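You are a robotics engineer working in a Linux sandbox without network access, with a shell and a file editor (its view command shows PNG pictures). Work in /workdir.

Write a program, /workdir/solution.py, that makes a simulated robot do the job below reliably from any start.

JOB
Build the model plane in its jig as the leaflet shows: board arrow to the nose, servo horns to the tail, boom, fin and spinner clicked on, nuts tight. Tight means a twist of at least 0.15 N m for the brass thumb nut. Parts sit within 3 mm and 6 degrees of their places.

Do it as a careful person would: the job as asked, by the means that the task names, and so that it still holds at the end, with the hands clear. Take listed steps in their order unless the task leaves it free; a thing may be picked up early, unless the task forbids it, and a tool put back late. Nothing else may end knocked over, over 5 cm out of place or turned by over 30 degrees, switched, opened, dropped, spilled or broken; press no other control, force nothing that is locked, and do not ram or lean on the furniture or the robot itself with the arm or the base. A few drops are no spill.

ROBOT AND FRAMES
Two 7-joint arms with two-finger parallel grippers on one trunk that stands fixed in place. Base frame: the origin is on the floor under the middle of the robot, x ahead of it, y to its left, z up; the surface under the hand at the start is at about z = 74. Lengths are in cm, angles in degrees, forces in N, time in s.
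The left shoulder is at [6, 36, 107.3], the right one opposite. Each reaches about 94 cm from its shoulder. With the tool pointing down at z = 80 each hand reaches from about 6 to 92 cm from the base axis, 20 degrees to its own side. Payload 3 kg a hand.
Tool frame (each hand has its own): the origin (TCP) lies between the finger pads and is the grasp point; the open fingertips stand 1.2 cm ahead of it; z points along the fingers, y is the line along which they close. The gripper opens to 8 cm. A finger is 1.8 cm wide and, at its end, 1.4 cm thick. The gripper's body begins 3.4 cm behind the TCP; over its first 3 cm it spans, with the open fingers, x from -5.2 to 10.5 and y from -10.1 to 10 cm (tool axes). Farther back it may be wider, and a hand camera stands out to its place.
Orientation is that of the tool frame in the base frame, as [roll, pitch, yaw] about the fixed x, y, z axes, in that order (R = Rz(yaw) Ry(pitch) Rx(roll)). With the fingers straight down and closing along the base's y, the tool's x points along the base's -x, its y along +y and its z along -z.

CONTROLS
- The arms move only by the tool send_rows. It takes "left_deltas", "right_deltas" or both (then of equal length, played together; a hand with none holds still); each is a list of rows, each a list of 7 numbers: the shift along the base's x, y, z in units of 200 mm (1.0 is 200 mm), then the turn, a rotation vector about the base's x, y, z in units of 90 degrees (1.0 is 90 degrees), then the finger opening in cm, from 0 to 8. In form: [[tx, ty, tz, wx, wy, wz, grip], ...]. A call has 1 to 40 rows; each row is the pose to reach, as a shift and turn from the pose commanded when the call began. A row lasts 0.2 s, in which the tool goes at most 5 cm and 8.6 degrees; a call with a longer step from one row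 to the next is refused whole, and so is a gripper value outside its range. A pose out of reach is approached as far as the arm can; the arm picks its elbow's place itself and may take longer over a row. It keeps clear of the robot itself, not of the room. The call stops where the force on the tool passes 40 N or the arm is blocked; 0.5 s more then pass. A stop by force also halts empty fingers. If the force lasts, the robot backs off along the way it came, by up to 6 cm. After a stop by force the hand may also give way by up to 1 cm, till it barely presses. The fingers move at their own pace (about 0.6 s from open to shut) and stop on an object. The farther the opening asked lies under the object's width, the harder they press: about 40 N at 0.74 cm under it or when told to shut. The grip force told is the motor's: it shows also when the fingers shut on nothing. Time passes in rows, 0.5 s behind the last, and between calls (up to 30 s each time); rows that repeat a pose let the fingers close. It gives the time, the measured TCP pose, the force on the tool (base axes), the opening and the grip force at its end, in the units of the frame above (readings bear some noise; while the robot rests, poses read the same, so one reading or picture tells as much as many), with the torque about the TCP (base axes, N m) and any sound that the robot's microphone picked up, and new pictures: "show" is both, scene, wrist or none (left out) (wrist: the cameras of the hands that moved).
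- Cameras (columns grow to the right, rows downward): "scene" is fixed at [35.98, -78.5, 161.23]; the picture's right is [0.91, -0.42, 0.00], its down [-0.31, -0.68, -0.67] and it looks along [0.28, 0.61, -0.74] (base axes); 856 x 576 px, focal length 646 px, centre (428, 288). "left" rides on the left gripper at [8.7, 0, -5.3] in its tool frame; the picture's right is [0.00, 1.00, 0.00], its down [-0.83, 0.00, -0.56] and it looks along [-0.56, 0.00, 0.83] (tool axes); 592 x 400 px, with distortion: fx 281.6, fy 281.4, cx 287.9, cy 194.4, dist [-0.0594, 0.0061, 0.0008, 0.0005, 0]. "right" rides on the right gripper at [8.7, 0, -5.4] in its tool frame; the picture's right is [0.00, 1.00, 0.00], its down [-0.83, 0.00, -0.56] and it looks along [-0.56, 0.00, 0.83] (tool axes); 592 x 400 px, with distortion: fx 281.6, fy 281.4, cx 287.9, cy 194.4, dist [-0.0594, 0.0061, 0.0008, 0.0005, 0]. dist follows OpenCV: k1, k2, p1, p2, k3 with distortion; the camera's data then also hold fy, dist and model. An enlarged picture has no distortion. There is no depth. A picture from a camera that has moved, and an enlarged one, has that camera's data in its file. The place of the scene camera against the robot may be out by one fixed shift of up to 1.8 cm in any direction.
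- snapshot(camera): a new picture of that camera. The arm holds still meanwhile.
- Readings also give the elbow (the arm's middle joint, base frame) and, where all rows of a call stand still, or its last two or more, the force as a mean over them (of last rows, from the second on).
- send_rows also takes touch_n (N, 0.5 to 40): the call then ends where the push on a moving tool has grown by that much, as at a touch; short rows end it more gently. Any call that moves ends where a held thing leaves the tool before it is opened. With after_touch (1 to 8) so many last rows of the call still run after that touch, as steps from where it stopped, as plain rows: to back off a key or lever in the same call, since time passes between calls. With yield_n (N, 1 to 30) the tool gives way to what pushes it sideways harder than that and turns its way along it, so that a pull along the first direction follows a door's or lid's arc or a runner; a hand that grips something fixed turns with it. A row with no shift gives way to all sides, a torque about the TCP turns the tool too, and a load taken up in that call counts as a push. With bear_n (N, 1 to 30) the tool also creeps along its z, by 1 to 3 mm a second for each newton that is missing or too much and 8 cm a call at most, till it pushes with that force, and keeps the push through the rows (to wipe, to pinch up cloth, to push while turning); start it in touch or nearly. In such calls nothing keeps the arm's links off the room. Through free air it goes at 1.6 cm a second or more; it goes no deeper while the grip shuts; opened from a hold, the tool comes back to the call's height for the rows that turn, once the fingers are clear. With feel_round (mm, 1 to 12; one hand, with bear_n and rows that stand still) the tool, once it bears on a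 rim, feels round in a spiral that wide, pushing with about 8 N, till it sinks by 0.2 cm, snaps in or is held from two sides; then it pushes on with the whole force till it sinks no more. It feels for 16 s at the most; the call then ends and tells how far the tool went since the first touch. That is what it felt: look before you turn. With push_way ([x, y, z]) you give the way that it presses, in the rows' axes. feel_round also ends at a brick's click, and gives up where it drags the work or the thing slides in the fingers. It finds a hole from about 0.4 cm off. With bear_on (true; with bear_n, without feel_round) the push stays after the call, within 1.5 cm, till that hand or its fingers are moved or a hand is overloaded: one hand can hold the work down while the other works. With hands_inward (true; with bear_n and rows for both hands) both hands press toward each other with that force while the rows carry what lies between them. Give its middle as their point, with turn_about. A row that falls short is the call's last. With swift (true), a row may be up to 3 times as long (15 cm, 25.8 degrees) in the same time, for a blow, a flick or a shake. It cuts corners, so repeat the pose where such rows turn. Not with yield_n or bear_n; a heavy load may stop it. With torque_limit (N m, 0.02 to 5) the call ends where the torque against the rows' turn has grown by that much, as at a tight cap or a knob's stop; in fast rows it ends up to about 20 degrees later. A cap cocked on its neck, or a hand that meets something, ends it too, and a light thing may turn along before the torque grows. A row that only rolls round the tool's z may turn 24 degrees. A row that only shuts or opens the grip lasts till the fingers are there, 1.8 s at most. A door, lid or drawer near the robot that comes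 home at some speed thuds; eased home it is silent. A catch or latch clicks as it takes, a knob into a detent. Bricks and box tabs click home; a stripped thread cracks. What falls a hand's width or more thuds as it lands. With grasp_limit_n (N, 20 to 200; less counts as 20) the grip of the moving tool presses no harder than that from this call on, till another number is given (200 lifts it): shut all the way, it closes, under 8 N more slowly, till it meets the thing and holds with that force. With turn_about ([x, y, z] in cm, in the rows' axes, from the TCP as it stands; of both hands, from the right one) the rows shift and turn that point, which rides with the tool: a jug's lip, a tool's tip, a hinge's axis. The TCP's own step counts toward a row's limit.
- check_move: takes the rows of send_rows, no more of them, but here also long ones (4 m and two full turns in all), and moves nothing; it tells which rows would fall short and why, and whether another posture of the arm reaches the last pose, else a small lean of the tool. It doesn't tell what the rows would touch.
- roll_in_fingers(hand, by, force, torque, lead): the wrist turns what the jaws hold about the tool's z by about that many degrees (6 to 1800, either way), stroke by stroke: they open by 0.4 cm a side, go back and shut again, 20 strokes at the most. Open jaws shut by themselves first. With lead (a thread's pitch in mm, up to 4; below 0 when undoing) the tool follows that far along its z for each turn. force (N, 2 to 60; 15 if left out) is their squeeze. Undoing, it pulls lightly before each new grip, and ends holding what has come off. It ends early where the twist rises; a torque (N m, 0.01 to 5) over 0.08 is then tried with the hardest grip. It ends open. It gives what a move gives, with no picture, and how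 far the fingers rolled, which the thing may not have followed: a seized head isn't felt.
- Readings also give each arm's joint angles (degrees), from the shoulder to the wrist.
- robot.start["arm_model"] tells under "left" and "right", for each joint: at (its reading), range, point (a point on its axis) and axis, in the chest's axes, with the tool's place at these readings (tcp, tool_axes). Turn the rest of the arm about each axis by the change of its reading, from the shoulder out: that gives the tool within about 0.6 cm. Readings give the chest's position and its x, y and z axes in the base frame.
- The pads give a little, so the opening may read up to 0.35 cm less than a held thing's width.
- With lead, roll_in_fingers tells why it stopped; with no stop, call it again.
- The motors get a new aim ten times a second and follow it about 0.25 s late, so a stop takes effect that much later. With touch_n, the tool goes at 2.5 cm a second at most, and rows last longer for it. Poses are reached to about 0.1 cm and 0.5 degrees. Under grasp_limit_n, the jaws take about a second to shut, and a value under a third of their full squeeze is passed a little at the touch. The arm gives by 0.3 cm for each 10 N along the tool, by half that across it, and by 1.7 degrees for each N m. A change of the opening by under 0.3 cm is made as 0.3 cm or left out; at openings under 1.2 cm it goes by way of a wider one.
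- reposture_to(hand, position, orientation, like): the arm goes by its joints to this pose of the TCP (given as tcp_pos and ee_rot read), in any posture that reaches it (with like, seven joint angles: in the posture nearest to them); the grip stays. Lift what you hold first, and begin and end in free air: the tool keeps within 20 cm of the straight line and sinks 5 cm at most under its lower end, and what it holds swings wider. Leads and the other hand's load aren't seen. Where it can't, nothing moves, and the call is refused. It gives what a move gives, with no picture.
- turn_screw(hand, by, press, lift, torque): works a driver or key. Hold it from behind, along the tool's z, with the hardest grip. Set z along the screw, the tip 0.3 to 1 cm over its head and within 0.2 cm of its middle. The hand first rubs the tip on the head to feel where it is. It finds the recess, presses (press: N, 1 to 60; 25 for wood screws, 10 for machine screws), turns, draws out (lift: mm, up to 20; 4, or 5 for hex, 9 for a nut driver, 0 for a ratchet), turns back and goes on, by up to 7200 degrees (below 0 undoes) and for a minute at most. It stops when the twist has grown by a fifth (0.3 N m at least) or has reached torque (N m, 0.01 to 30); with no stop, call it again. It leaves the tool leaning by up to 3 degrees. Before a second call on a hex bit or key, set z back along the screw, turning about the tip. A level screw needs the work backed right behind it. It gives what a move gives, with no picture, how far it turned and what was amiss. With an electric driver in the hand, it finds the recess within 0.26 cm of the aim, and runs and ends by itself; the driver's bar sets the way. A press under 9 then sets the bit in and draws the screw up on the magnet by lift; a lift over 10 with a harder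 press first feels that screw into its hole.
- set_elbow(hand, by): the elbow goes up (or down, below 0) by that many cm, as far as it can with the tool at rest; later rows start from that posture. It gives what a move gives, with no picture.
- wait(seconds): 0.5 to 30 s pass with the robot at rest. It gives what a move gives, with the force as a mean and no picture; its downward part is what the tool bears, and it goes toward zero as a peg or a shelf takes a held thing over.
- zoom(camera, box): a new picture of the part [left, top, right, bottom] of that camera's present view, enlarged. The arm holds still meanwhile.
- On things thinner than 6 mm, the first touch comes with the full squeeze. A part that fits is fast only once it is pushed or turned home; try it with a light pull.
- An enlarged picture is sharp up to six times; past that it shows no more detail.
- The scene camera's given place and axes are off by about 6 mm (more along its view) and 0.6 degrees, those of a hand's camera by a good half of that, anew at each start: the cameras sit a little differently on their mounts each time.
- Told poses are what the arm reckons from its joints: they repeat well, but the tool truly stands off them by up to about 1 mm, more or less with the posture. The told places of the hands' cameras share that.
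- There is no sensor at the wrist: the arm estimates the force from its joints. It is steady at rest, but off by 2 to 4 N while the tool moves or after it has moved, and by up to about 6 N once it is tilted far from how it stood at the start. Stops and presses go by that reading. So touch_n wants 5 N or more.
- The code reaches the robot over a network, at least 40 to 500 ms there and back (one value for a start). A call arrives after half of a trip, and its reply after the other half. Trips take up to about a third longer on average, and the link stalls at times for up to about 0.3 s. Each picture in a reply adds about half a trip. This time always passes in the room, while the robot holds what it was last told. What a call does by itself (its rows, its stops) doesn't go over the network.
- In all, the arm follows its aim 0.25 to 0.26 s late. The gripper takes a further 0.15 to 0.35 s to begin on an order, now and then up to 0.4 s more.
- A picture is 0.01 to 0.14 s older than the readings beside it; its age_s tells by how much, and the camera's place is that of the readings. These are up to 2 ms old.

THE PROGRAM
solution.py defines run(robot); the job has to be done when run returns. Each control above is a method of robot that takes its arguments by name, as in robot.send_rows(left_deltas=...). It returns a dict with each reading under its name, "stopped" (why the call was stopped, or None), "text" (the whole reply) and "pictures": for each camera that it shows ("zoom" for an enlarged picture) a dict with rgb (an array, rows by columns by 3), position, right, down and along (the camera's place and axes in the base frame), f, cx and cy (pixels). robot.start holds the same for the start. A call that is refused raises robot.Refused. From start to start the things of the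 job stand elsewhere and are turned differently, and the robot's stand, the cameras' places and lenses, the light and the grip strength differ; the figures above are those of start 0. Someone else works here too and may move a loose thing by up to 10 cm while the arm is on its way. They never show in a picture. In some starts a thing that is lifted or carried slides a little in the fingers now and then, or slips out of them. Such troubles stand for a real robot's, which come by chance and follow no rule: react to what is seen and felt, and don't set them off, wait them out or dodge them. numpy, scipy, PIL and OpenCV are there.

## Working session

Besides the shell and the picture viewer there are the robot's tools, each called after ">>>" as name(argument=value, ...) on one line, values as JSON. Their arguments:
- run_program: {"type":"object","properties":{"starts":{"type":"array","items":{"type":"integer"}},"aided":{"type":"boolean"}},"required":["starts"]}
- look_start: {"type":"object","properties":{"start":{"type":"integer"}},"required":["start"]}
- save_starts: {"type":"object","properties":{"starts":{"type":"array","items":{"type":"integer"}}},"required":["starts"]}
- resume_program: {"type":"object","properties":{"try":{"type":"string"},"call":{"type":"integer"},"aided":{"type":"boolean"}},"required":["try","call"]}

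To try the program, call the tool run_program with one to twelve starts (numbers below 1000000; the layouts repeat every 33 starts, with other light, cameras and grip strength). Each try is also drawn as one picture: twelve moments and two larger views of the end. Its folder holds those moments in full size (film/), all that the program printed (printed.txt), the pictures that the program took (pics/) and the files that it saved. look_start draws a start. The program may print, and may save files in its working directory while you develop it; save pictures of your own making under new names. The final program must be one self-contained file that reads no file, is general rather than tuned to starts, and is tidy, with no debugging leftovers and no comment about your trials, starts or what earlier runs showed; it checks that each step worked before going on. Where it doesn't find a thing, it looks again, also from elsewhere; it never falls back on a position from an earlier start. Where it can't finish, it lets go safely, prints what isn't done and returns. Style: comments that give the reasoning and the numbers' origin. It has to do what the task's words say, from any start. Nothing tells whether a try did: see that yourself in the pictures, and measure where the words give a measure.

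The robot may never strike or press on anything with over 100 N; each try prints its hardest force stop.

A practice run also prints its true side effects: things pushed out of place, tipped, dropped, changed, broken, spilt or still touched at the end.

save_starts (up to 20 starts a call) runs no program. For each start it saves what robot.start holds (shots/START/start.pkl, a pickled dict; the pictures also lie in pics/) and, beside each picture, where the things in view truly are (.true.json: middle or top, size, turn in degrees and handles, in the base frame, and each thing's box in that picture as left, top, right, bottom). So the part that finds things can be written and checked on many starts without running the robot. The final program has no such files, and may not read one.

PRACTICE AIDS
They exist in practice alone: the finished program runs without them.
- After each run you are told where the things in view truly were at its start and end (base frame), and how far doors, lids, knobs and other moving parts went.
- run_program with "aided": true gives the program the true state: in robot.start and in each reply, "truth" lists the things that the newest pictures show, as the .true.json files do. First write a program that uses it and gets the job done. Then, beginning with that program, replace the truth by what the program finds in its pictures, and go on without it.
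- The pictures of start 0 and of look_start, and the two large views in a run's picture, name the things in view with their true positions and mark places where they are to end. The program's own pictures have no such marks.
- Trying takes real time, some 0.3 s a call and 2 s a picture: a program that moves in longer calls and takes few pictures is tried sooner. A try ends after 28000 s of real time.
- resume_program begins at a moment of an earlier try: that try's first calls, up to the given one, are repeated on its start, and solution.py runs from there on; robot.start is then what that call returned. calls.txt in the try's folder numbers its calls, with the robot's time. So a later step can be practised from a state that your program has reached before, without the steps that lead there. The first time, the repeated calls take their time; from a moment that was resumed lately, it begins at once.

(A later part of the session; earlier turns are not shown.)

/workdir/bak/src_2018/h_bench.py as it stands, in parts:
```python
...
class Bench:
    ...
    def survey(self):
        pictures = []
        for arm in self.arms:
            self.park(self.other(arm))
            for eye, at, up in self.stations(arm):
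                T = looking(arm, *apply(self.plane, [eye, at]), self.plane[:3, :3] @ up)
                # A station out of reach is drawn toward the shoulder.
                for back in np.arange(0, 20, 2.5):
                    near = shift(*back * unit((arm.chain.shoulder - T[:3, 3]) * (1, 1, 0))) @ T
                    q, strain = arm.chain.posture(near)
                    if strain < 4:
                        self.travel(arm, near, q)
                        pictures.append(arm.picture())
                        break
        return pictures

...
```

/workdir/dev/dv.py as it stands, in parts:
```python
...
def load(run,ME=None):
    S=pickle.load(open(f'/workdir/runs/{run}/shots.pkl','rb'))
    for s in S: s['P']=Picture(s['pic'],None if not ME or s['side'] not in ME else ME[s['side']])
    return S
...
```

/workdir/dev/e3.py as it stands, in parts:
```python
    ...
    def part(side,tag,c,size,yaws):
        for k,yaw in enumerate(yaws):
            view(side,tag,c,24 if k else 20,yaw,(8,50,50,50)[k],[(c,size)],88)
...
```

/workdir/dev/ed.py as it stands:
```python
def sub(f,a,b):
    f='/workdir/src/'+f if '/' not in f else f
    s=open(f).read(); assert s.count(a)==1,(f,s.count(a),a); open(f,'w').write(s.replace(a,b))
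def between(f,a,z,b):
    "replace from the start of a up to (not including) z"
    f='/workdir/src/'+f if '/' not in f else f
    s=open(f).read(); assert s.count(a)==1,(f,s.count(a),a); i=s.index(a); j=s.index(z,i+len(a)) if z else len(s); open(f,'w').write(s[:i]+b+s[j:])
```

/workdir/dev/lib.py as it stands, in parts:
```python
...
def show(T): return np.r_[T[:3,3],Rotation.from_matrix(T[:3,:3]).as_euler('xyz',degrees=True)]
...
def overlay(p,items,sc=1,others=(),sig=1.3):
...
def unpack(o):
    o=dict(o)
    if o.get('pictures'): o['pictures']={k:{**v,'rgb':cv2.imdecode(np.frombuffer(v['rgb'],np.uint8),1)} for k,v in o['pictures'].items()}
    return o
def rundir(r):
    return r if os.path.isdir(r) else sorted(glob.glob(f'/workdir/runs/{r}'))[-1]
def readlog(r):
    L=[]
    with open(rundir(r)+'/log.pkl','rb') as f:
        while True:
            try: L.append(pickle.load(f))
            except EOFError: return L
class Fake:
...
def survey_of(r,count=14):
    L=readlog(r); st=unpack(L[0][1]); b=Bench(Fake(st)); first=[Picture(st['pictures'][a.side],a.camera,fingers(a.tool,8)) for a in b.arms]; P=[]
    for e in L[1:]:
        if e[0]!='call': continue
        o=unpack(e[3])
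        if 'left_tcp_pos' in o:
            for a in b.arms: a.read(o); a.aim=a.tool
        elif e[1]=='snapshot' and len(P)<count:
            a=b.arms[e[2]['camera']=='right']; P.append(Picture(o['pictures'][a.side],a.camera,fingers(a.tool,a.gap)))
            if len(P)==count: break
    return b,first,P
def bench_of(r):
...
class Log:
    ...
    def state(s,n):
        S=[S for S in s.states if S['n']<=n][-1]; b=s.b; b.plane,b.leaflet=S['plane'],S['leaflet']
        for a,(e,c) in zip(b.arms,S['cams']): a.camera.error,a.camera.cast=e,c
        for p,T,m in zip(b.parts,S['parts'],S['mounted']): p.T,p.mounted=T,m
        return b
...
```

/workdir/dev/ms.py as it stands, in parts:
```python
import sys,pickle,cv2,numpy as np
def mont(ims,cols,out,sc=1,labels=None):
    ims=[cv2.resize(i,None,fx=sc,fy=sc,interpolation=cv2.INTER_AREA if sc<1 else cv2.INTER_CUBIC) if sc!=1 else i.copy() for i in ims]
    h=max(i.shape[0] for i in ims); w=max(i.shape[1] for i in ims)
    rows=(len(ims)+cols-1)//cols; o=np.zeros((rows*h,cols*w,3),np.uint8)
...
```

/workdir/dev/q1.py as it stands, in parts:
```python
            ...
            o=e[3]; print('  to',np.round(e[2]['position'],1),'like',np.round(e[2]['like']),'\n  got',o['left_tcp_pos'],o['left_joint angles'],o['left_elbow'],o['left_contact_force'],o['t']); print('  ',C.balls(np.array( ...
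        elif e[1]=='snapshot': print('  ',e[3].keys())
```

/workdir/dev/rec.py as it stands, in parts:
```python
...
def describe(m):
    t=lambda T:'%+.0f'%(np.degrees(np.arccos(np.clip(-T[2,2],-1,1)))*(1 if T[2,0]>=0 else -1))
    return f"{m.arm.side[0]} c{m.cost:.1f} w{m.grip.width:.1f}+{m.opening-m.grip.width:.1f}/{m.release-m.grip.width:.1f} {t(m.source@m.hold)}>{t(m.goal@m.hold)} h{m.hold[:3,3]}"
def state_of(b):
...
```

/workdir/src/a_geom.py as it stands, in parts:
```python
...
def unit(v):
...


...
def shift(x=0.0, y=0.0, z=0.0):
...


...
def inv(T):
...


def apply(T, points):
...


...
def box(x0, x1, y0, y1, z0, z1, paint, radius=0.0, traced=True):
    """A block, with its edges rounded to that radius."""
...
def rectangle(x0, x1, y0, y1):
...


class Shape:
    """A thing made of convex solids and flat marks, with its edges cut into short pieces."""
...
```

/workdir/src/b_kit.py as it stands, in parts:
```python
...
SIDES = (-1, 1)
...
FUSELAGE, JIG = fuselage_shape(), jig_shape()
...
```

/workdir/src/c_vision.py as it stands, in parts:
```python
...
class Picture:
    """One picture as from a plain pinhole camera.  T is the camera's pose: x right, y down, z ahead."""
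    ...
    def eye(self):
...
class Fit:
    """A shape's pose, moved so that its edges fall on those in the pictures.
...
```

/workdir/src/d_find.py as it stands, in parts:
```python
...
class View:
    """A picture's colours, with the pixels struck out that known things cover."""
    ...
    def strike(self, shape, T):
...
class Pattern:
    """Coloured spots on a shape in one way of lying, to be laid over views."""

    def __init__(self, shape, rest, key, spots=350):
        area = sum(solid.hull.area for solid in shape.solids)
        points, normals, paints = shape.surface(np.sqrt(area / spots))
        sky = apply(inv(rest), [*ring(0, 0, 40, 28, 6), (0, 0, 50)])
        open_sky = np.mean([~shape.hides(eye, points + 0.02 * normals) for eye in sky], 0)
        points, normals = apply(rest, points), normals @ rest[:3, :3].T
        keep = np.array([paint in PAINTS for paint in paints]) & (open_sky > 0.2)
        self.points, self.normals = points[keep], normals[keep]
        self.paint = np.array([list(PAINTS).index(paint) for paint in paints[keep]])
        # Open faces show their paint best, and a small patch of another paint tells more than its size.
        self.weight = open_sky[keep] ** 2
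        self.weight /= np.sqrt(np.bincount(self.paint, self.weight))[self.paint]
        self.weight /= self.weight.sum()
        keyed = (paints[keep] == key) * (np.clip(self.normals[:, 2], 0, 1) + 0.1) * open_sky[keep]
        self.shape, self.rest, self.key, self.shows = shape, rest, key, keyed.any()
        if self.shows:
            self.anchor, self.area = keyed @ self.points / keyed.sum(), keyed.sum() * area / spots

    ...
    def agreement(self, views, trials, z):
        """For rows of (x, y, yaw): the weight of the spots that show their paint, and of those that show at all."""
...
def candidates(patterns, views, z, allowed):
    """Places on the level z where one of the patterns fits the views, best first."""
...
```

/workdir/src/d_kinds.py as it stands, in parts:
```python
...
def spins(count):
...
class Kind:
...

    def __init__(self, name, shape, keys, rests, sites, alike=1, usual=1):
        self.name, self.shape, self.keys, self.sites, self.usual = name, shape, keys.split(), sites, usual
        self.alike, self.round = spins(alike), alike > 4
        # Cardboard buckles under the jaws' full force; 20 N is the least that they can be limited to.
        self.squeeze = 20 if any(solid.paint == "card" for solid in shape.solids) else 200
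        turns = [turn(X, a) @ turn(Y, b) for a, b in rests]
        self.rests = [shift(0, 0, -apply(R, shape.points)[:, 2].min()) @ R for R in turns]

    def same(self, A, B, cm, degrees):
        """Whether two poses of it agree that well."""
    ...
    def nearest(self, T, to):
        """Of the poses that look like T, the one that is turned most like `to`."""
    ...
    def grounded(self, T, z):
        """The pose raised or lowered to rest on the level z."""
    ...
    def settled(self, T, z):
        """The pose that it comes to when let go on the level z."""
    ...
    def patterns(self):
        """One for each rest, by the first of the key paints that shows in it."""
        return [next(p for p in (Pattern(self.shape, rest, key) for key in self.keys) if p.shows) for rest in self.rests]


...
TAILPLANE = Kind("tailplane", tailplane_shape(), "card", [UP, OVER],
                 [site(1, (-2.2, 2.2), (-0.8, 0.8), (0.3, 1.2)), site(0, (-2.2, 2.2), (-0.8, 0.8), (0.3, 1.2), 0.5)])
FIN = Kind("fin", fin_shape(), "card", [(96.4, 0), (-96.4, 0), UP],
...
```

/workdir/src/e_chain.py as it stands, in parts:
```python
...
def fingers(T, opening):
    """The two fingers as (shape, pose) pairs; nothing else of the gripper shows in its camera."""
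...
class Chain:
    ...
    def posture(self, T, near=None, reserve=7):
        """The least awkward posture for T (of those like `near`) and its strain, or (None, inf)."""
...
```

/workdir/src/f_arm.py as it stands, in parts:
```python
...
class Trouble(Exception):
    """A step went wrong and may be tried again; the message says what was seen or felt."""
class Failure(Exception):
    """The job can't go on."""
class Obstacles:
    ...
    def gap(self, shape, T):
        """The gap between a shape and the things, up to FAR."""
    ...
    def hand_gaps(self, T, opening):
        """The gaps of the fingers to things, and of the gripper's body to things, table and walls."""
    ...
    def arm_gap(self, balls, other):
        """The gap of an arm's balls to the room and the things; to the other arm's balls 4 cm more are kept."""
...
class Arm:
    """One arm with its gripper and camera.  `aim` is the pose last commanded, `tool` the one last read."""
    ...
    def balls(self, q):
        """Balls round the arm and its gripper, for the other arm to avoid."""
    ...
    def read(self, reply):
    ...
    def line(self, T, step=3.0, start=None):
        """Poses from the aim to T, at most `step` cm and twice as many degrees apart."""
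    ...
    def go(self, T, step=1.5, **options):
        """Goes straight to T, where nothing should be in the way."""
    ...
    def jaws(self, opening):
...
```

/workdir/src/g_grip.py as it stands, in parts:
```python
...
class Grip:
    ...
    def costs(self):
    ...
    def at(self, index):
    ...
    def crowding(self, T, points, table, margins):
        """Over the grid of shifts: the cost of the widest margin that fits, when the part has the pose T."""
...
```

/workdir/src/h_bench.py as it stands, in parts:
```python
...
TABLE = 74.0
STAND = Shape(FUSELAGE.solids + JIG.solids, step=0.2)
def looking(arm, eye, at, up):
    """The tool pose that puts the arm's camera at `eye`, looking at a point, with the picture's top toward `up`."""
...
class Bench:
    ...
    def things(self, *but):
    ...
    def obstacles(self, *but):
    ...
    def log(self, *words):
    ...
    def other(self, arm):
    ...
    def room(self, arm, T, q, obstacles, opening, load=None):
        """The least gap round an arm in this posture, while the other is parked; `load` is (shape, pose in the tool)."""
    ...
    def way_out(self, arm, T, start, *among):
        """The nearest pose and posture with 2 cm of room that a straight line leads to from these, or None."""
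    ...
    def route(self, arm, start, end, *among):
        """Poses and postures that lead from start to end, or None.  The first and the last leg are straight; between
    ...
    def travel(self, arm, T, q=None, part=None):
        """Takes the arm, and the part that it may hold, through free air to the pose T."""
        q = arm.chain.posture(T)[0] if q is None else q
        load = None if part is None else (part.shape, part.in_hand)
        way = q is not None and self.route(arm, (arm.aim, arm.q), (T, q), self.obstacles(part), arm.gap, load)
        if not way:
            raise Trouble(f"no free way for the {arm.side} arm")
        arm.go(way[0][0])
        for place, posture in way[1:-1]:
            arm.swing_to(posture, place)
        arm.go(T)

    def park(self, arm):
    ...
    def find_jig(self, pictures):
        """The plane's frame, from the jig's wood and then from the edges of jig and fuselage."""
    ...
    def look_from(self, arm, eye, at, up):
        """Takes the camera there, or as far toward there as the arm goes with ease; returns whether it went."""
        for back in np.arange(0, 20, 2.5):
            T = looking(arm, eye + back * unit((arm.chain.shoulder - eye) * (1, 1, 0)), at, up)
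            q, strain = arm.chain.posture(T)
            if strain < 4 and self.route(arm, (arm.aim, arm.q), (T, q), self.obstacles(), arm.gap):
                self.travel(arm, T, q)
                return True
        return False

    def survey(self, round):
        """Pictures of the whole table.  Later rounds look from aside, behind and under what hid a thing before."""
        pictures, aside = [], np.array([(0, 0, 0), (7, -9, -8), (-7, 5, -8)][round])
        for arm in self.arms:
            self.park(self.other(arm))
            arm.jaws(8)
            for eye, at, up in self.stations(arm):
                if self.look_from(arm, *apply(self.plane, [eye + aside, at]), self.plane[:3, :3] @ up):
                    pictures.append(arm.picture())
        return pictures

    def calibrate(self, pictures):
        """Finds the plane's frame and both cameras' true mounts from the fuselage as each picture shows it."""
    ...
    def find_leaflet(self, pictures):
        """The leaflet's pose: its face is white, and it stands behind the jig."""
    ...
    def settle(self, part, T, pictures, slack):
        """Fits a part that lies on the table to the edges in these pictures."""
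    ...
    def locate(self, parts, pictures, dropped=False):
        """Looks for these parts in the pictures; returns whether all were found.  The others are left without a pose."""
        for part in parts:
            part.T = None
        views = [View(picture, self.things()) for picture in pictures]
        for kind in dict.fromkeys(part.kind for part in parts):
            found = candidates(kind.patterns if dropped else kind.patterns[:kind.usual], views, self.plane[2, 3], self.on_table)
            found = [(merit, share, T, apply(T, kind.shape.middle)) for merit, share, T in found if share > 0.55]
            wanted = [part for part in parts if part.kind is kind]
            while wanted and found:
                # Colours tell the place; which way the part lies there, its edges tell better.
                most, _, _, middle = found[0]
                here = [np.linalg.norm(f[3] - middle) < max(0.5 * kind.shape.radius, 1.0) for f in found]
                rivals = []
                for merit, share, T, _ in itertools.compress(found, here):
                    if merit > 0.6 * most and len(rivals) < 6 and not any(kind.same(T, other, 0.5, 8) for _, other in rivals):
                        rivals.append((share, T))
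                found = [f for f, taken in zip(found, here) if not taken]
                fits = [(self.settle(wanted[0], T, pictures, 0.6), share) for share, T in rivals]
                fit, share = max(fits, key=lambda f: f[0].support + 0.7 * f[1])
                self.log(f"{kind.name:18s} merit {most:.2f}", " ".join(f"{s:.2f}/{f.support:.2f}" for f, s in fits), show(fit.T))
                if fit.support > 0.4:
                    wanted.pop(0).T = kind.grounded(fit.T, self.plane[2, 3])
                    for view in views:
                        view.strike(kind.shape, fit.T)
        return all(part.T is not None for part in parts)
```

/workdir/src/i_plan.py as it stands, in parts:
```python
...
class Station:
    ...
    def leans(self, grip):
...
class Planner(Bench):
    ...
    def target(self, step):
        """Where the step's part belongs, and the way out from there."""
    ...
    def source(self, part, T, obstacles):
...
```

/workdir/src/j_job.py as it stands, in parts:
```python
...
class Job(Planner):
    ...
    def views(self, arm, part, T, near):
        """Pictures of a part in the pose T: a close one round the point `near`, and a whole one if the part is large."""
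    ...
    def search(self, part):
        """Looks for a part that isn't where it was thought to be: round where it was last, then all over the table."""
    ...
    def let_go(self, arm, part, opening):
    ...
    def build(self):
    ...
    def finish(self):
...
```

View /workdir/view/a.png

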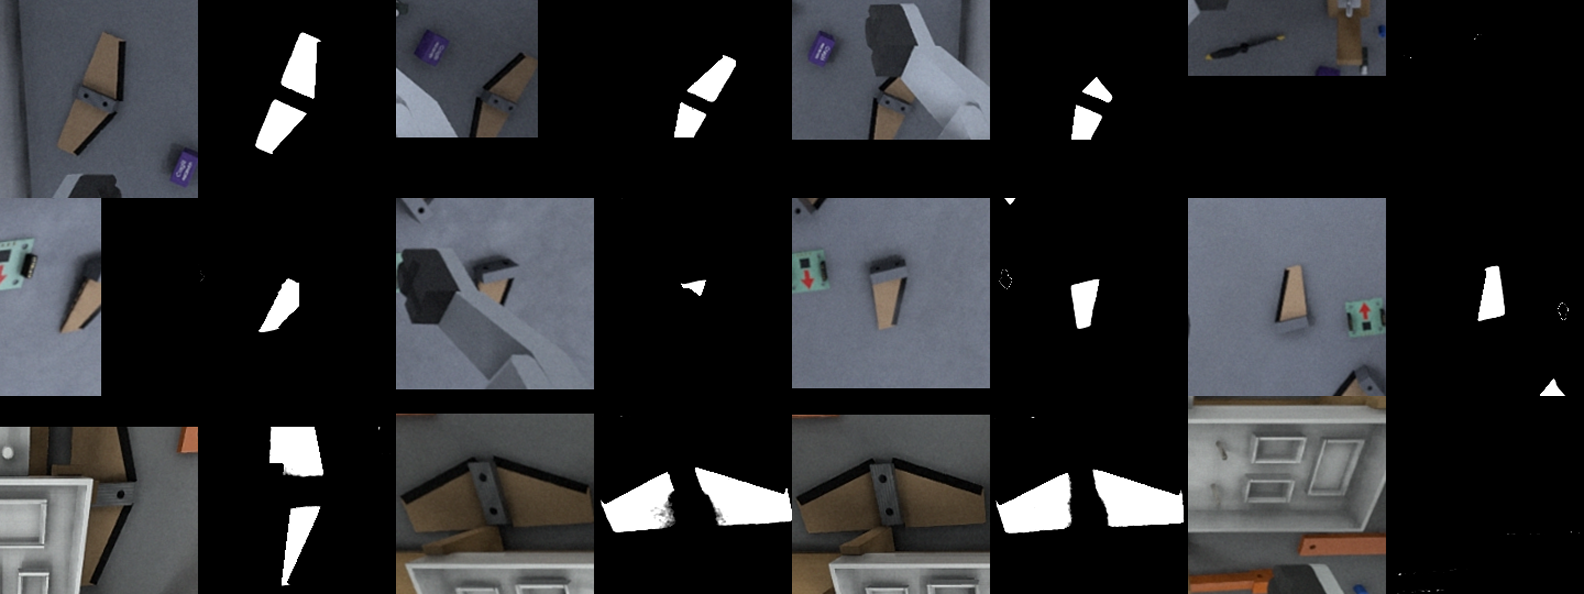

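```bash
cd /workdir && ls shots | tr '\n' ' '; python - <<'E'
exec(open('dev/ed.py').read())
sub('d_find.py','''    """Coloured spots on a shape in one way of lying, to be laid over views."""

    def __init__(self, shape, rest, key, spots=350):''','''    """Coloured spots on a shape in one way of lying, to be laid over views.  It is anchored at the middle of its
    `key` paint, or of the patch on one `side` where that paint shows as two."""

    def __init__(self, shape, rest, key, spots=350, side=0):''')
sub('d_find.py','''* open_sky[keep]
        self.shape''','''* open_sky[keep] \\
            * (side * self.points[:, 1] >= 0)
        self.shape''')
sub('d_kinds.py','sites, alike=1, usual=1):','sites, alike=1, usual=1, halves=(0,)):')
sub('d_kinds.py','self.alike, self.round = spins(alike), alike > 4','self.alike, self.round, self.halves = spins(alike), alike > 4, halves')
sub('d_kinds.py','''        """One for each rest, by the first of the key paints that shows in it."""
        return [next(p for p in (Pattern(self.shape, rest, key) for key in self.keys) if p.shows) for rest in self.rests]''','''        """For each rest, by the first of the key paints that shows in it."""
        return [[next(p for p in (Pattern(self.shape, rest, key, side=side) for key in self.keys) if p.shows)
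                 for side in self.halves] for rest in self.rests]''')
sub('d_kinds.py','(0.3, 1.2), 0.5)])','(0.3, 1.2), 0.5)],\n                 halves=SIDES)')
between('h_bench.py','            found = candidates(kind','        return all(part.T is not None','''            wanted = [part for part in parts if part.kind is kind]
            patterns = itertools.chain(*kind.patterns[:None if dropped else kind.usual])
            found = [(merit, share, T, apply(T, kind.shape.middle))
                     for merit, share, T in candidates(patterns, views, self.plane[2, 3], self.on_table) if share > 0.55]
            places = []
            while found and len(places) < len(wanted) + 3:
                # Colours tell the place; whether it is this part, and which way it lies, its edges tell better.
                most, _, _, middle = found[0]
                here = [np.linalg.norm(f[3] - middle) < max(0.5 * kind.shape.radius, 1.0) for f in found]
                rivals = []
                for merit, share, T, _ in itertools.compress(found, here):
                    if merit > 0.6 * most and len(rivals) < 6 and not any(kind.same(T, other, 0.5, 8) for _, other in rivals):
                        rivals.append((share, T))
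                found = [f for f, taken in zip(found, here) if not taken]
                fits = [(self.settle(wanted[0], T, pictures, 0.6), share) for share, T in rivals]
                places.append(max(((fit.support + 0.7 * share + 0.1 * min(most, 1), fit) for fit, share in fits), key=lambda f: f[0]))
                self.log(f"{kind.name:18s} merit {most:.2f}", " ".join(f"{s:.2f}/{f.support:.2f}" for f, s in fits), show(places[-1][1].T))
            for _, fit in sorted(places, key=lambda f: -f[0]):
                if wanted and fit.support > 0.4 and self.obstacles().gap(kind.shape, fit.T) > -0.4:
                    wanted.pop(0).T = kind.grounded(fit.T, self.plane[2, 3])
                    for view in views:
                        view.strike(kind.shape, fit.T)
''')
sub('h_bench.py','''            if strain < 4 and self.route(arm, (arm.aim, arm.q), (T, q), self.obstacles(), arm.gap):''','''            if strain < 4 and self.room(arm, T, q, obstacles, arm.gap) >= 2 \\
                    and self.route(arm, (arm.aim, arm.q), (T, q), obstacles, arm.gap):''')
sub('h_bench.py','''        for back in np.arange(0, 20, 2.5):
            T = looking(arm, eye + back * unit((arm.chain.shoulder - eye) * (1, 1, 0)), at, up)''','''        obstacles = self.obstacles()
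        for back, rise in sorted(itertools.product(np.arange(0, 20, 2.5), (0, 4, 8)), key=sum):
            T = looking(arm, eye + back * unit((arm.chain.shoulder - eye) * (1, 1, 0)) + rise * Z, at, up)''')
sub('h_bench.py','[(0, 0, 0), (7, -9, -8), (-7, 5, -8)]','[(0, 0, 0), (7, -9, -2), (-7, 5, -2)]')
sub('h_bench.py','''        way = q is not None and self.route(arm, (arm.aim, arm.q), (T, q), self.obstacles(part), arm.gap, load)''','''        among = self.obstacles(part), arm.gap, load
        way = q is not None and self.room(arm, T, q, *among) > -0.2 and self.route(arm, (arm.aim, arm.q), (T, q), *among)''')
E
cat > dev/k5.py <<'E'
"locate on recorded surveys against the truth of save_starts; rewrites state.pkl"
exec(open('/workdir/dev/lib.py').read())
import re
NAME={'servo':'tail servo','receiver':'purple receiver','battery':'yellow battery','spacer':'blue spacer','board':'controller board','boom':'tail boom','tailplane':'cardboard tailplane','fin':'cardboard fin','bridge':'wing bridge','thumb nut':'brass thumb nut','motor':'red motor','propeller':'small propeller'}
def truth(n):
    out={}
    for f in glob.glob(f'/workdir/shots/{n%33}/pics/*.true.json'):
        d=json.load(open(f)); d=d['things'] if isinstance(d,dict) else d
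        for t in d: out[t['name'],tuple(t.get('middle') or t.get('top'))]=t
    return out
for r in sys.argv[1:]:
    t0=time.time(); b,first,P=survey_of(r); lines=[]; b.log=lambda *a:lines.append(' '.join(map(str,a))); b.plane=b.find_jig(first); b.calibrate(P); b.leaflet=b.find_leaflet(P); b.locate(b.parts,P)
    tr=truth(int(r.split('start')[1])); bad=[]
    for p in b.parts:
        if p.T is None: bad.append(p.kind.name+' MISSING'); continue
        c=[np.array(m) for (n,m) in tr if n==NAME.get(p.kind.name,p.kind.name) or p.kind.name in n]; m=apply(p.T,p.shape.middle)
        d=min([np.linalg.norm((x-m)[:2]) for x in c],default=-1)
        if d>.6 and (len(c)>=sum(q.kind is p.kind for q in b.parts)): bad.append('%s %.1f'%(p.kind.name,d))
    print(r,'%.0fs'%(time.time()-t0),bad,flush=True); open(rundir(r)+'/locate.txt','w').write('\n'.join(lines))
    pickle.dump(dict(plane=b.plane,leaflet=b.leaflet,cams=[(a.camera.error,a.camera.cast) for a in b.arms],parts=[p.T for p in b.parts]),open(rundir(r)+'/state.pkl','wb'))
E
(python dev/k5.py 031_start35 031_start37 031_start38 031_start39 031_start40 030_start34 &  python dev/k5.py 031_start43 031_start41 031_start42 031_start45 031_start77; wait)
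```

```text
0 1 10 11 12 13 14 15 16 17 18 19 2 20 21 22 3 4 5 6 7 8 9 Traceback (most recent call last):
  File "/workdir/dev/k5.py", line 13, in <module>
    tr=truth(int(r.split('start')[1])); bad=[]
  File "/workdir/dev/k5.py", line 9, in truth
    for t in d: out[t['name'],tuple(t.get('middle') or t.get('top'))]=t
                              ~~~~~^^^^^^^^^^^^^^^^^^^^^^^^^^^^^^^^^
TypeError: 'NoneType' object is not iterable
Traceback (most recent call last):
  File "/workdir/dev/k5.py", line 13, in <module>
    tr=truth(int(r.split('start')[1])); bad=[]
  File "/workdir/dev/k5.py", line 9, in truth
    for t in d: out[t['name'],tuple(t.get('middle') or t.get('top'))]=t
                              ~~~~~^^^^^^^^^^^^^^^^^^^^^^^^^^^^^^^^^
TypeError: 'NoneType' object is not iterable
```

```bash
cd /workdir && head -c 500 shots/2/pics/*left*.true.json; sed -i "s/for t in d: out\[t\['name'\],tuple(t.get('middle') or t.get('top'))\]=t/for t in d:\n            m=[v for k,v in t.items() if k.startswith(('middle','top'))]\n            if m: out[t['name'],tuple(m[0])]=t/" dev/k5.py; (python dev/k5.py 031_start35 031_start37 031_start38 031_start39 031_start40 030_start34 &  python dev/k5.py 031_start43 031_start41 031_start42 031_start45 031_start77; wait)
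```

```text
{"time_s": 0.0, "things": [{"name": "yellow battery", "centre": [63.2, 36.3, 75.1], "size": [6.2, 3.0, 2.2], "yaw": 150.0, "tilt": 0, "foot_top_z": [74.0, 76.2], "box": [356, 122, 402, 171]}, {"name": "purple receiver", "centre": [86.1, 31.1, 74.9], "size": [2.2, 4.0, 1.8], "yaw": -164.0, "tilt": 0, "foot_top_z": [74.0, 75.8], "box": [317, 250, 341, 267]}, {"name": "tail servo", "centre": [52.7, 13.7, 75.8], "size": [4.4, 1.3, 3.6], "yaw": -65.0, "tilt": 0, "foot_top_z": [74.0, 77.6], "box": [18031_start43 13s []
031_start35 13s []
031_start41 13s []
031_start37 13s []
031_start42 10s []
031_start45 11s []
031_start77 10s []Traceback (most recent call last):
  File "/workdir/dev/k5.py", line 14, in <module>
    t0=time.time(); b,first,P=survey_of(r); lines=[]; b.log=lambda *a:lines.append(' '.join(map(str,a))); b.plane=b.find_jig(first); b.calibrate(P); b.leaflet=b.find_leaflet(P); b.locate(b.parts,P)
                                                                                                                                     ~~~~~~~~~~~^^^
  File "/workdir/src/h_bench.py", line 154, in calibrate
    so_far = np.r_[0, 0, self.plane[2, 3] - TABLE, 0, 0, 0,
                         ~~~~~~~~~~^^^^^^
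TypeError: 'NoneType' object is not subscriptable
```

```bash
cd /workdir && sed -i "s/k.startswith(('middle','top'))/k=='centre'/" dev/k5.py && python - <<'E'
exec(open('dev/ed.py').read())
sub('dev/lib.py',"""        elif e[1]=='snapshot' and len(P)<count:
            a=b.arms[e[2]['camera']=='right']; P.append(Picture(o['pictures'][a.side],a.camera,fingers(a.tool,a.gap)))
            if len(P)==count: break
    return b,first,P""","""        elif e[1]=='snapshot':
            a=b.arms[e[2]['camera']=='right']; P.append(Picture(o['pictures'][a.side],a.camera,fingers(a.tool,a.gap)))
            if len(P)==2 and P[0].camera is not P[1].camera: first,P=P,[]
            if len(P)==count: break
    return b,first,P""")
E
(python dev/k5.py 031_start35 031_start37 031_start38 031_start39 031_start40 030_start34 &  python dev/k5.py 031_start43 031_start41 031_start42 031_start45 031_start77; wait); cat > dev/k6.py <<'E'
exec(open('/workdir/dev/lib.py').read())
L=readlog('031_start38'); st=unpack(L[0][1]); b=Bench(Fake(st)); P=[Picture(st['pictures'][a.side],a.camera,fingers(a.tool,8)) for a in b.arms]
views=[View(p,[]) for p in P]
wood = Pattern(Shape(JIG.solids + [box(-13, 13, -4.5, 4.5, 6.58, 9.13, "lid")]), np.eye(4), "wood", 700)
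trials = np.array(list(itertools.product(range(40, 86, 2), range(-30, 41, 2), np.radians(range(-110, -69, 8)))))
right, seen = wood.agreement(views, trials, TABLE); best = trials[np.argmax(right - 0.4 * seen)]
_, share, T = max(wood.search(views, best, TABLE, best[2:]), default=(0, 0, np.eye(4)))
fit = Fit(STAND, T, P, (1, 1, 0.3, 1e-3, 1e-3, 3), 1.2); print(share,show(T),fit.support,show(fit.T))
mont([overlay(p,[(STAND,fit.T)]) for p in P],2,'a',1)
E
python dev/k6.py
```

```text
031_start43 12s []
031_start35 13s []
031_start41 12s []
031_start37 12s []
031_start42 12s []
031_start38 12s []
031_start45 14s []
031_start39 13s []
031_start77 13s []
031_start40 14s []
030_start34 12s []
0.6993661916561279 [ 67.88  -3.18  74.     0.     0.   -87.96] 0.40716292201285176 [ 66.76  -3.21  74.29   0.     0.   -87.77]
```

```bash
cd /workdir && cat > dev/g2.py <<'E'
"plays the job through without a robot, from a survey's state"
exec(open('/workdir/dev/lib.py').read())
def describe(m):
    t=lambda T:'%+.0f'%(np.degrees(np.arccos(np.clip(-T[2,2],-1,1)))*(1 if T[2,0]>=0 else -1))
    return f"{m.arm.side[0]} c{m.cost:.1f} w{m.grip.width:.1f}+{m.opening-m.grip.width:.1f}/{m.release-m.grip.width:.1f} {t(m.source@m.hold)}>{t(m.goal@m.hold)} h{m.hold[:3,3]}"+(' short' if m.put.short else '')
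def _go(s,T,*a,**k):
    q=s.chain.posture(T,s.q,1)[0]
    if q is None: raise Trouble('out of reach')
    s.aim=s.tool=T; s.q=q
def _sw(s,q,T): s.aim=s.tool=T; s.q=q
def _jaws(s,o): s.gap=s.opening=o
Arm.go,Arm.swing_to,Arm.jaws=_go,_sw,_jaws
class Sim(Job):
    def take(s,part,move):
        s.park(s.other(move.arm)); s.travel(move.arm,*move.hover); move.arm.go(move.source@move.hold); move.arm.jaws(move.grip.width); part.in_hand=inv(move.hold); s.n+=1
    def set_down(s,part,move,T):
        s.travel(move.arm,shift(0,0,3)@T@move.hold,part=part); move.arm.go(T@move.hold); s.let_go(move.arm,part,move.release); part.T=part.kind.settled(part.T,s.plane[2,3])
    def insert(s,step,move): s.travel(move.arm,*move.above,part=step.part); move.arm.go(move.goal@move.hold)
    def press(s,arm,step): arm.clicked=True; step.part.in_hand=inv(arm.tool)@step.kind.nearest(s.target(step)[0],arm.tool@step.part.in_hand)
    def tighten(s,arm): return True
    def check_seat(s,arm,step):
        T,out=s.target(step); T=step.kind.nearest(T,step.part.T); d=(step.part.T-T)[:3,3]@out
        if out[2]>.9: d=min(d,.18) if step.fix=='click' else 0
        step.part.T=shift(*d*out)@T; return d
    def search(s,part): raise Failure('missing '+part.kind.name)
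    def log(s,*w):
        t=time.time()-s.t; s.t=time.time(); line=' '.join(map(str,w)); s.lines.append('%4.1fs '%t+line)
        if s.verbose: print(s.lines[-1],flush=True)
        if 'TROUBLE' in line or 'blocked' in line or t>15 or ' c' in line and float(line.split(' c')[1].split()[0])>5: s.notes.append('[%.0fs %s]'%(t,line.split(' h[')[0]))
def sim(r,verbose=False,change=None):
    global Job
    J,Job=Job,Sim; b=bench_of(r); Job=J; b.t=t0=time.time(); b.lines=[]; b.notes=[]; b.verbose=verbose; b.n=0
    if change: change(b)
    try: b.build(); b.finish(); end='ok'
    except (Trouble,Failure) as e: end='FAIL '+str(e)
    print(r,'%.0fs'%(time.time()-t0),b.n,'moves',end,' '.join(b.notes),flush=True); open(rundir(r)+'/sim.txt','w').write('\n'.join(b.lines)+'\n'); return b
if sys.argv[0].endswith('g2.py'):
    for r in sys.argv[1:]: sim(r,len(sys.argv)==2)
E
(python dev/g2.py 031_start35 031_start37 031_start38 031_start39 031_start40 030_start34 > /tmp/a.txt 2>&1 &  python dev/g2.py 031_start43 031_start41 031_start42 031_start45 031_start77 018_start3 > /tmp/b.txt 2>&1 & sleep 560; cat /tmp/a.txt /tmp/b.txt)
```

```text
031_start35 37s 25 moves ok [6s boom stop r c5.4 w2.9+0.6/0.7 +20>+20]
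031_start37 8s 7 moves FAIL the spacer lies where no hand can take it [2s spacer blocked by []]
031_start38 18s 10 moves FAIL the bridge lies where no hand can take it [2s bridge blocked by []]
031_start39 13s 10 moves FAIL the bridge lies where no hand can take it [2s bridge blocked by []]
031_start40 23s 13 moves FAIL the propeller lies where no hand can take it [2s propeller blocked by []]
030_start34 16s 10 moves FAIL the bridge lies where no hand can take it [2s bridge blocked by []]
031_start43 2s 1 moves FAIL the servo lies where no hand can take it [1s servo blocked by []]
servo: no free way for the right arm
servo: no free way for the right arm
servo: no free way for the right arm
servo: no free way for the right arm
servo: no free way for the right arm
servo: no free way for the right arm
servo: no free way for the right arm
servo: no free way for the right arm
servo: no free way for the right arm
servo: no free way for the right arm
servo: no free way for the right arm
servo: no free way for the right arm
031_start41 10s 1 moves FAIL the servo gave trouble time after time [0s   TROUBLE no free way for the right arm] [0s   TROUBLE no free way for the right arm] [0s   TROUBLE no free way for the right arm] [0s   TROUBLE no free way for the right arm] [0s   TROUBLE no free way for the right arm] [0s   TROUBLE no free way for the right arm] [0s   TROUBLE no free way for the right arm] [0s   TROUBLE no free way for the right arm] [0s   TROUBLE no free way for the right arm] [0s   TROUBLE no free way for the right arm] [0s   TROUBLE no free way for the right arm] [0s   TROUBLE no free way for the right arm]
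031_start42 7s 5 moves FAIL the spacer lies where no hand can take it [2s spacer blocked by []]
031_start45 4s 3 moves FAIL the battery lies where no hand can take it [1s battery blocked by []]
fin: no free way for the left arm
fin: no free way for the left arm
fin: no free way for the left arm
fin: no free way for the left arm
fin: no free way for the left arm
fin: no free way for the left arm
fin: no free way for the left arm
fin: no free way for the left arm
fin: no free way for the left arm
fin: no free way for the left arm
fin: no free way for the left arm
fin: no free way for the left arm
031_start77 62s 10 moves FAIL the fin gave trouble time after time [0s   TROUBLE no free way for the left arm] [0s   TROUBLE no free way for the left arm] [0s   TROUBLE no free way for the left arm] [0s   TROUBLE no free way for the left arm] [0s   TROUBLE no free way for the left arm] [0s   TROUBLE no free way for the left arm] [0s   TROUBLE no free way for the left arm] [0s   TROUBLE no free way for the left arm] [0s   TROUBLE no free way for the left arm] [0s   TROUBLE no free way for the left arm] [0s   TROUBLE no free way for the left arm] [0s   TROUBLE no free way for the left arm]
servo: no free way for the right arm
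servo: no free way for the right arm
servo: no free way for the right arm
servo: no free way for the right arm
servo: no free way for the right arm
servo: no free way for the right arm
servo: no free way for the right arm
servo: no free way for the right arm
servo: no free way for the right arm
servo: no free way for the right arm
servo: no free way for the right arm
servo: no free way for the right arm
018_start3 8s 0 moves FAIL the servo gave trouble time after time [0s   TROUBLE no free way for the right arm] [0s   TROUBLE no free way for the right arm] [0s   TROUBLE no free way for the right arm] [0s   TROUBLE no free way for the right arm] [0s   TROUBLE no free way for the right arm] [0s   TROUBLE no free way for the right arm] [0s   TROUBLE no free way for the right arm] [0s   TROUBLE no free way for the right arm] [0s   TROUBLE no free way for the right arm] [0s   TROUBLE no free way for the right arm] [0s   TROUBLE no free way for the right arm] [0s   TROUBLE no free way for the right arm]
```

```bash
cd /workdir && cat > dev/g5.py <<'E'
exec(open('/workdir/dev/g2.py').read())
from collections import Counter
def why(b,part):
    st=b.source(part,part.T,b.obstacles(part)); C=Counter(); best=[]
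    for g in part.kind.grips:
        if g.costs.min()==np.inf: continue
        for T,c in zip(st.poses,st.leans(g)):
            if c==np.inf: continue
            cr=g.costs+g.crowding(T,st.points,b.plane[2,3],st.margins)
            if cr.min()==np.inf: C['crowded']+=1; continue
            tool=T@g.at(cr.argmin())
            for arm in b.arms:
                q,s=arm.chain.posture(tool); o=b.other(arm)
                if q is None: C['reach']+=1
                elif s>=8: C['strain']+=1; best.append((round(s,1),q.round()))
                elif st.obstacles.arm_gap(arm.chain.balls(q),o.balls(o.parked))<=-.5: C['armgap']+=1
                else: C['ok']+=1
    m=apply(part.T,part.shape.middle)
    print('   ',part.kind.name,'at',apply(inv(b.plane),m),'yaw %.0f'%show(inv(b.plane)@part.T)[5],'r',[round(np.linalg.norm((m-a.chain.shoulder)[:2]),1) for a in b.arms],dict(C),sorted(best,key=lambda x:x[0])[:1])
def top(b,part,size=26,px=14):
    "a plan view round a part"
    c=apply(inv(b.plane)@part.T,part.shape.middle); im=np.full((size*px,size*px,3),255,np.uint8)
    S=[(apply(inv(b.plane)@T,s.points),sh is part.shape and T is part.T) for sh,T in b.things() for s in sh.solids]
    for P,me in sorted(S,key=lambda s:s[0][:,2].max()):
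        uv=np.c_[size/2-(P[:,0]-c[0])*-1,size/2-(P[:,1]-c[1])]*px; h=int(np.clip(230-P[:,2].max()*18,30,255)); ov=im.copy()
        cv2.fillConvexPoly(ov,cv2.convexHull(uv.astype(np.int32)),(255,0,0) if me else (h,h,255 if P[:,2].min()>1 else h)); im=cv2.addWeighted(ov,.7,im,.3,0)
    cv2.rectangle(im,(0,0),(size*px-1,size*px-1),(0,0,0)); return im
if sys.argv[0].endswith('g5.py'):
  ims=[]
  for r in sys.argv[1:]:
    last=[]; old=Sim.blockers
    def bl(s,step,w): last.append(step.part); return old(s,step,w)
    Sim.blockers=bl; b=sim(r); Sim.blockers=old
    if last: why(b,last[-1]); ims.append(top(b,last[-1]))
  mont(ims,4,'a',1)
E
python dev/g5.py 031_start37 031_start38 031_start39 031_start40 030_start34 031_start43 031_start42 031_start45 | cut -c1-260
```

```text
031_start37 7s 7 moves FAIL the spacer lies where no hand can take it [2s spacer blocked by []]
    spacer at [-1.51 16.25  0.65] yaw 177 r [np.float64(79.3), np.float64(82.1)] {'crowded': 440, 'reach': 32} []
031_start38 14s 10 moves FAIL the bridge lies where no hand can take it [2s bridge blocked by []]
    bridge at [-38.65  25.12   0.4 ] yaw -53 r [np.float64(86.2), np.float64(111.8)] {'crowded': 77, 'reach': 66} []
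031_start39 10s 10 moves FAIL the bridge lies where no hand can take it [2s bridge blocked by []]
    bridge at [-8.08 12.69  0.4 ] yaw -50 r [np.float64(73.5), np.float64(82.3)] {'crowded': 110} []
031_start40 21s 13 moves FAIL the propeller lies where no hand can take it [2s propeller blocked by []]
    propeller at [-22.67  18.02   0.5 ] yaw -25 r [np.float64(75.1), np.float64(95.5)] {'crowded': 44} []
030_start34 16s 10 moves FAIL the bridge lies where no hand can take it [2s bridge blocked by []]
    bridge at [-10.08   8.33   0.4 ] yaw -103 r [np.float64(68.8), np.float64(79.9)] {'crowded': 110} []
031_start43 1s 1 moves FAIL the servo lies where no hand can take it [1s servo blocked by []]
    servo at [-20.71   4.93   1.79] yaw -131 r [np.float64(62.6), np.float64(84.4)] {'crowded': 70} []
031_start42 6s 5 moves FAIL the spacer lies where no hand can take it [2s spacer blocked by []]
    spacer at [-3.3  19.63  0.65] yaw -65 r [np.float64(90.6), np.float64(86.4)] {'crowded': 451, 'reach': 10} []
031_start45 4s 3 moves FAIL the battery lies where no hand can take it [1s battery blocked by []]
    battery at [-18.12  29.59   1.1 ] yaw 32 r [np.float64(85.9), np.float64(108.0)] {'crowded': 134, 'reach': 36} []
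```

View /workdir/view/a.png

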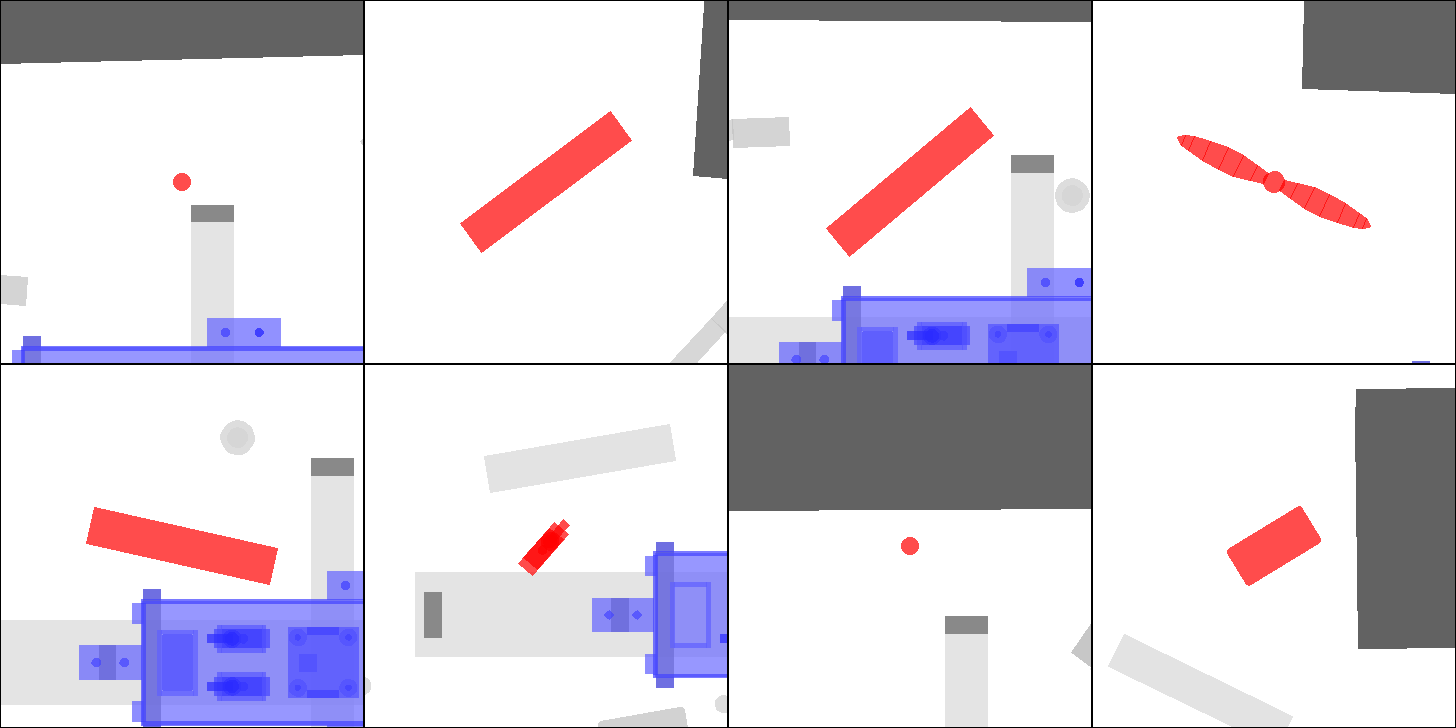

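```bash
cd /workdir && cat > dev/g6.py <<'E'
exec(open('/workdir/dev/g2.py').read())
old=Bench.travel
def tr(s,arm,T,q=None,part=None):
    try: old(s,arm,T,q,part)
    except Trouble:
        q=arm.chain.posture(T)[0] if q is None else q; load=None if part is None else (part.shape,part.in_hand); am=(s.obstacles(part),arm.gap,load); o=s.other(arm)
        print('from',show(inv(s.plane)@arm.aim),arm.q,'\nto',show(inv(s.plane)@T),q,'load',part and part.kind.name,'gap',arm.gap)
        for TT,qq in ((arm.aim,arm.q),(T,q)):
            w=s.way_out(arm,TT,qq,*am); print('  room',s.room(arm,TT,qq,*am),am[0].hand_gaps(TT,arm.gap),am[0].arm_gap(arm.chain.balls(qq),o.balls(o.parked)),'out',w and (show(inv(s.plane)@w[0])[:3],w[1]))
        raise Failure('way')
Bench.travel=tr
for r in sys.argv[1:]: sim(r)
E
python dev/g6.py 031_start41 018_start3 031_start77; tail -3 runs/031_start77/sim.txt
```

```text
from [ 41.39 -26.    37.95 180.     0.   -89.97] [ -7.57 -47.54  -0.01 152.61  -0.01  74.92  -7.58] 
to [ -18.54  -22.28    8.8  -179.99   -0.01   72.64] [  58.88   36.77    0.01  103.25   -0.02   39.96 -103.71] load None gap 7.99
  room 2.5 (np.float64(2.5), np.float64(2.5)) 41.94766648447073 out (array([ 41.39, -26.  ,  37.95]), array([ -7.57, -47.54,  -0.01, 152.61,  -0.01,  74.92,  -7.58]))
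  room -1.2532284961340885 (np.float64(2.5), np.float64(2.5)) -3.7532284961340885 out None
031_start41 1s 1 moves FAIL way 
from [ 36.54 -31.06  37.95 180.     0.   -89.95] [ -7.58 -47.54  -0.01 152.65  -0.01  74.9   -7.59] 
to [ -24.05  -28.43    8.8  -180.     -0.04 -128.51] [ 67.73  37.19  -8.33 103.09   7.84  40.29  93.63] load None gap 8.0
  room 2.5 (np.float64(2.5), np.float64(2.5)) 41.9459726693141 out (array([ 36.54, -31.06,  37.95]), array([ -7.58, -47.54,  -0.01, 152.65,  -0.01,  74.9 ,  -7.59]))
  room -2.091958664784592 (np.float64(2.5), np.float64(2.5)) -4.591958664784592 out None
018_start3 1s 0 moves FAIL way 
from [  0.    0.   12.8 180.    0.  180. ] [ 38.42  42.91   0.    85.32   0.01  51.76 -51.63] 
to [  6.57 -28.08   7.39 179.99  36.4  -64.49] [119.57  49.95 -51.68 117.49   2.68  35.48 100.46] load None gap 5.24
  room 2.300000476837158 (np.float64(2.300000476837158), np.float64(2.5)) 16.664289301795897 out (array([ 0. ,  0. , 12.8]), array([ 38.42,  42.91,   0.  ,  85.32,   0.01,  51.76, -51.63]))
  room 2.5 (np.float64(2.5), np.float64(2.5)) 6.299148723876701 out (array([  6.57, -28.08,   7.39]), array([119.57,  49.95, -51.68, 117.49,   2.68,  35.48, 100.46]))
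031_start77 15s 10 moves FAIL way 
 1.1s board stop r c2.3 w2.2+1.2/0.7 -0>+0 h[ 0.   -2.25  1.5 ]
 0.8s board mount l c1.5 w5.0+1.2/0.2 -0>-0 h[-0.   0.   1.4]
 3.7s fin stop l c4.9 w4.4+0.6/0.7 -36>+46 h[0.   1.25 1.2 ]
```

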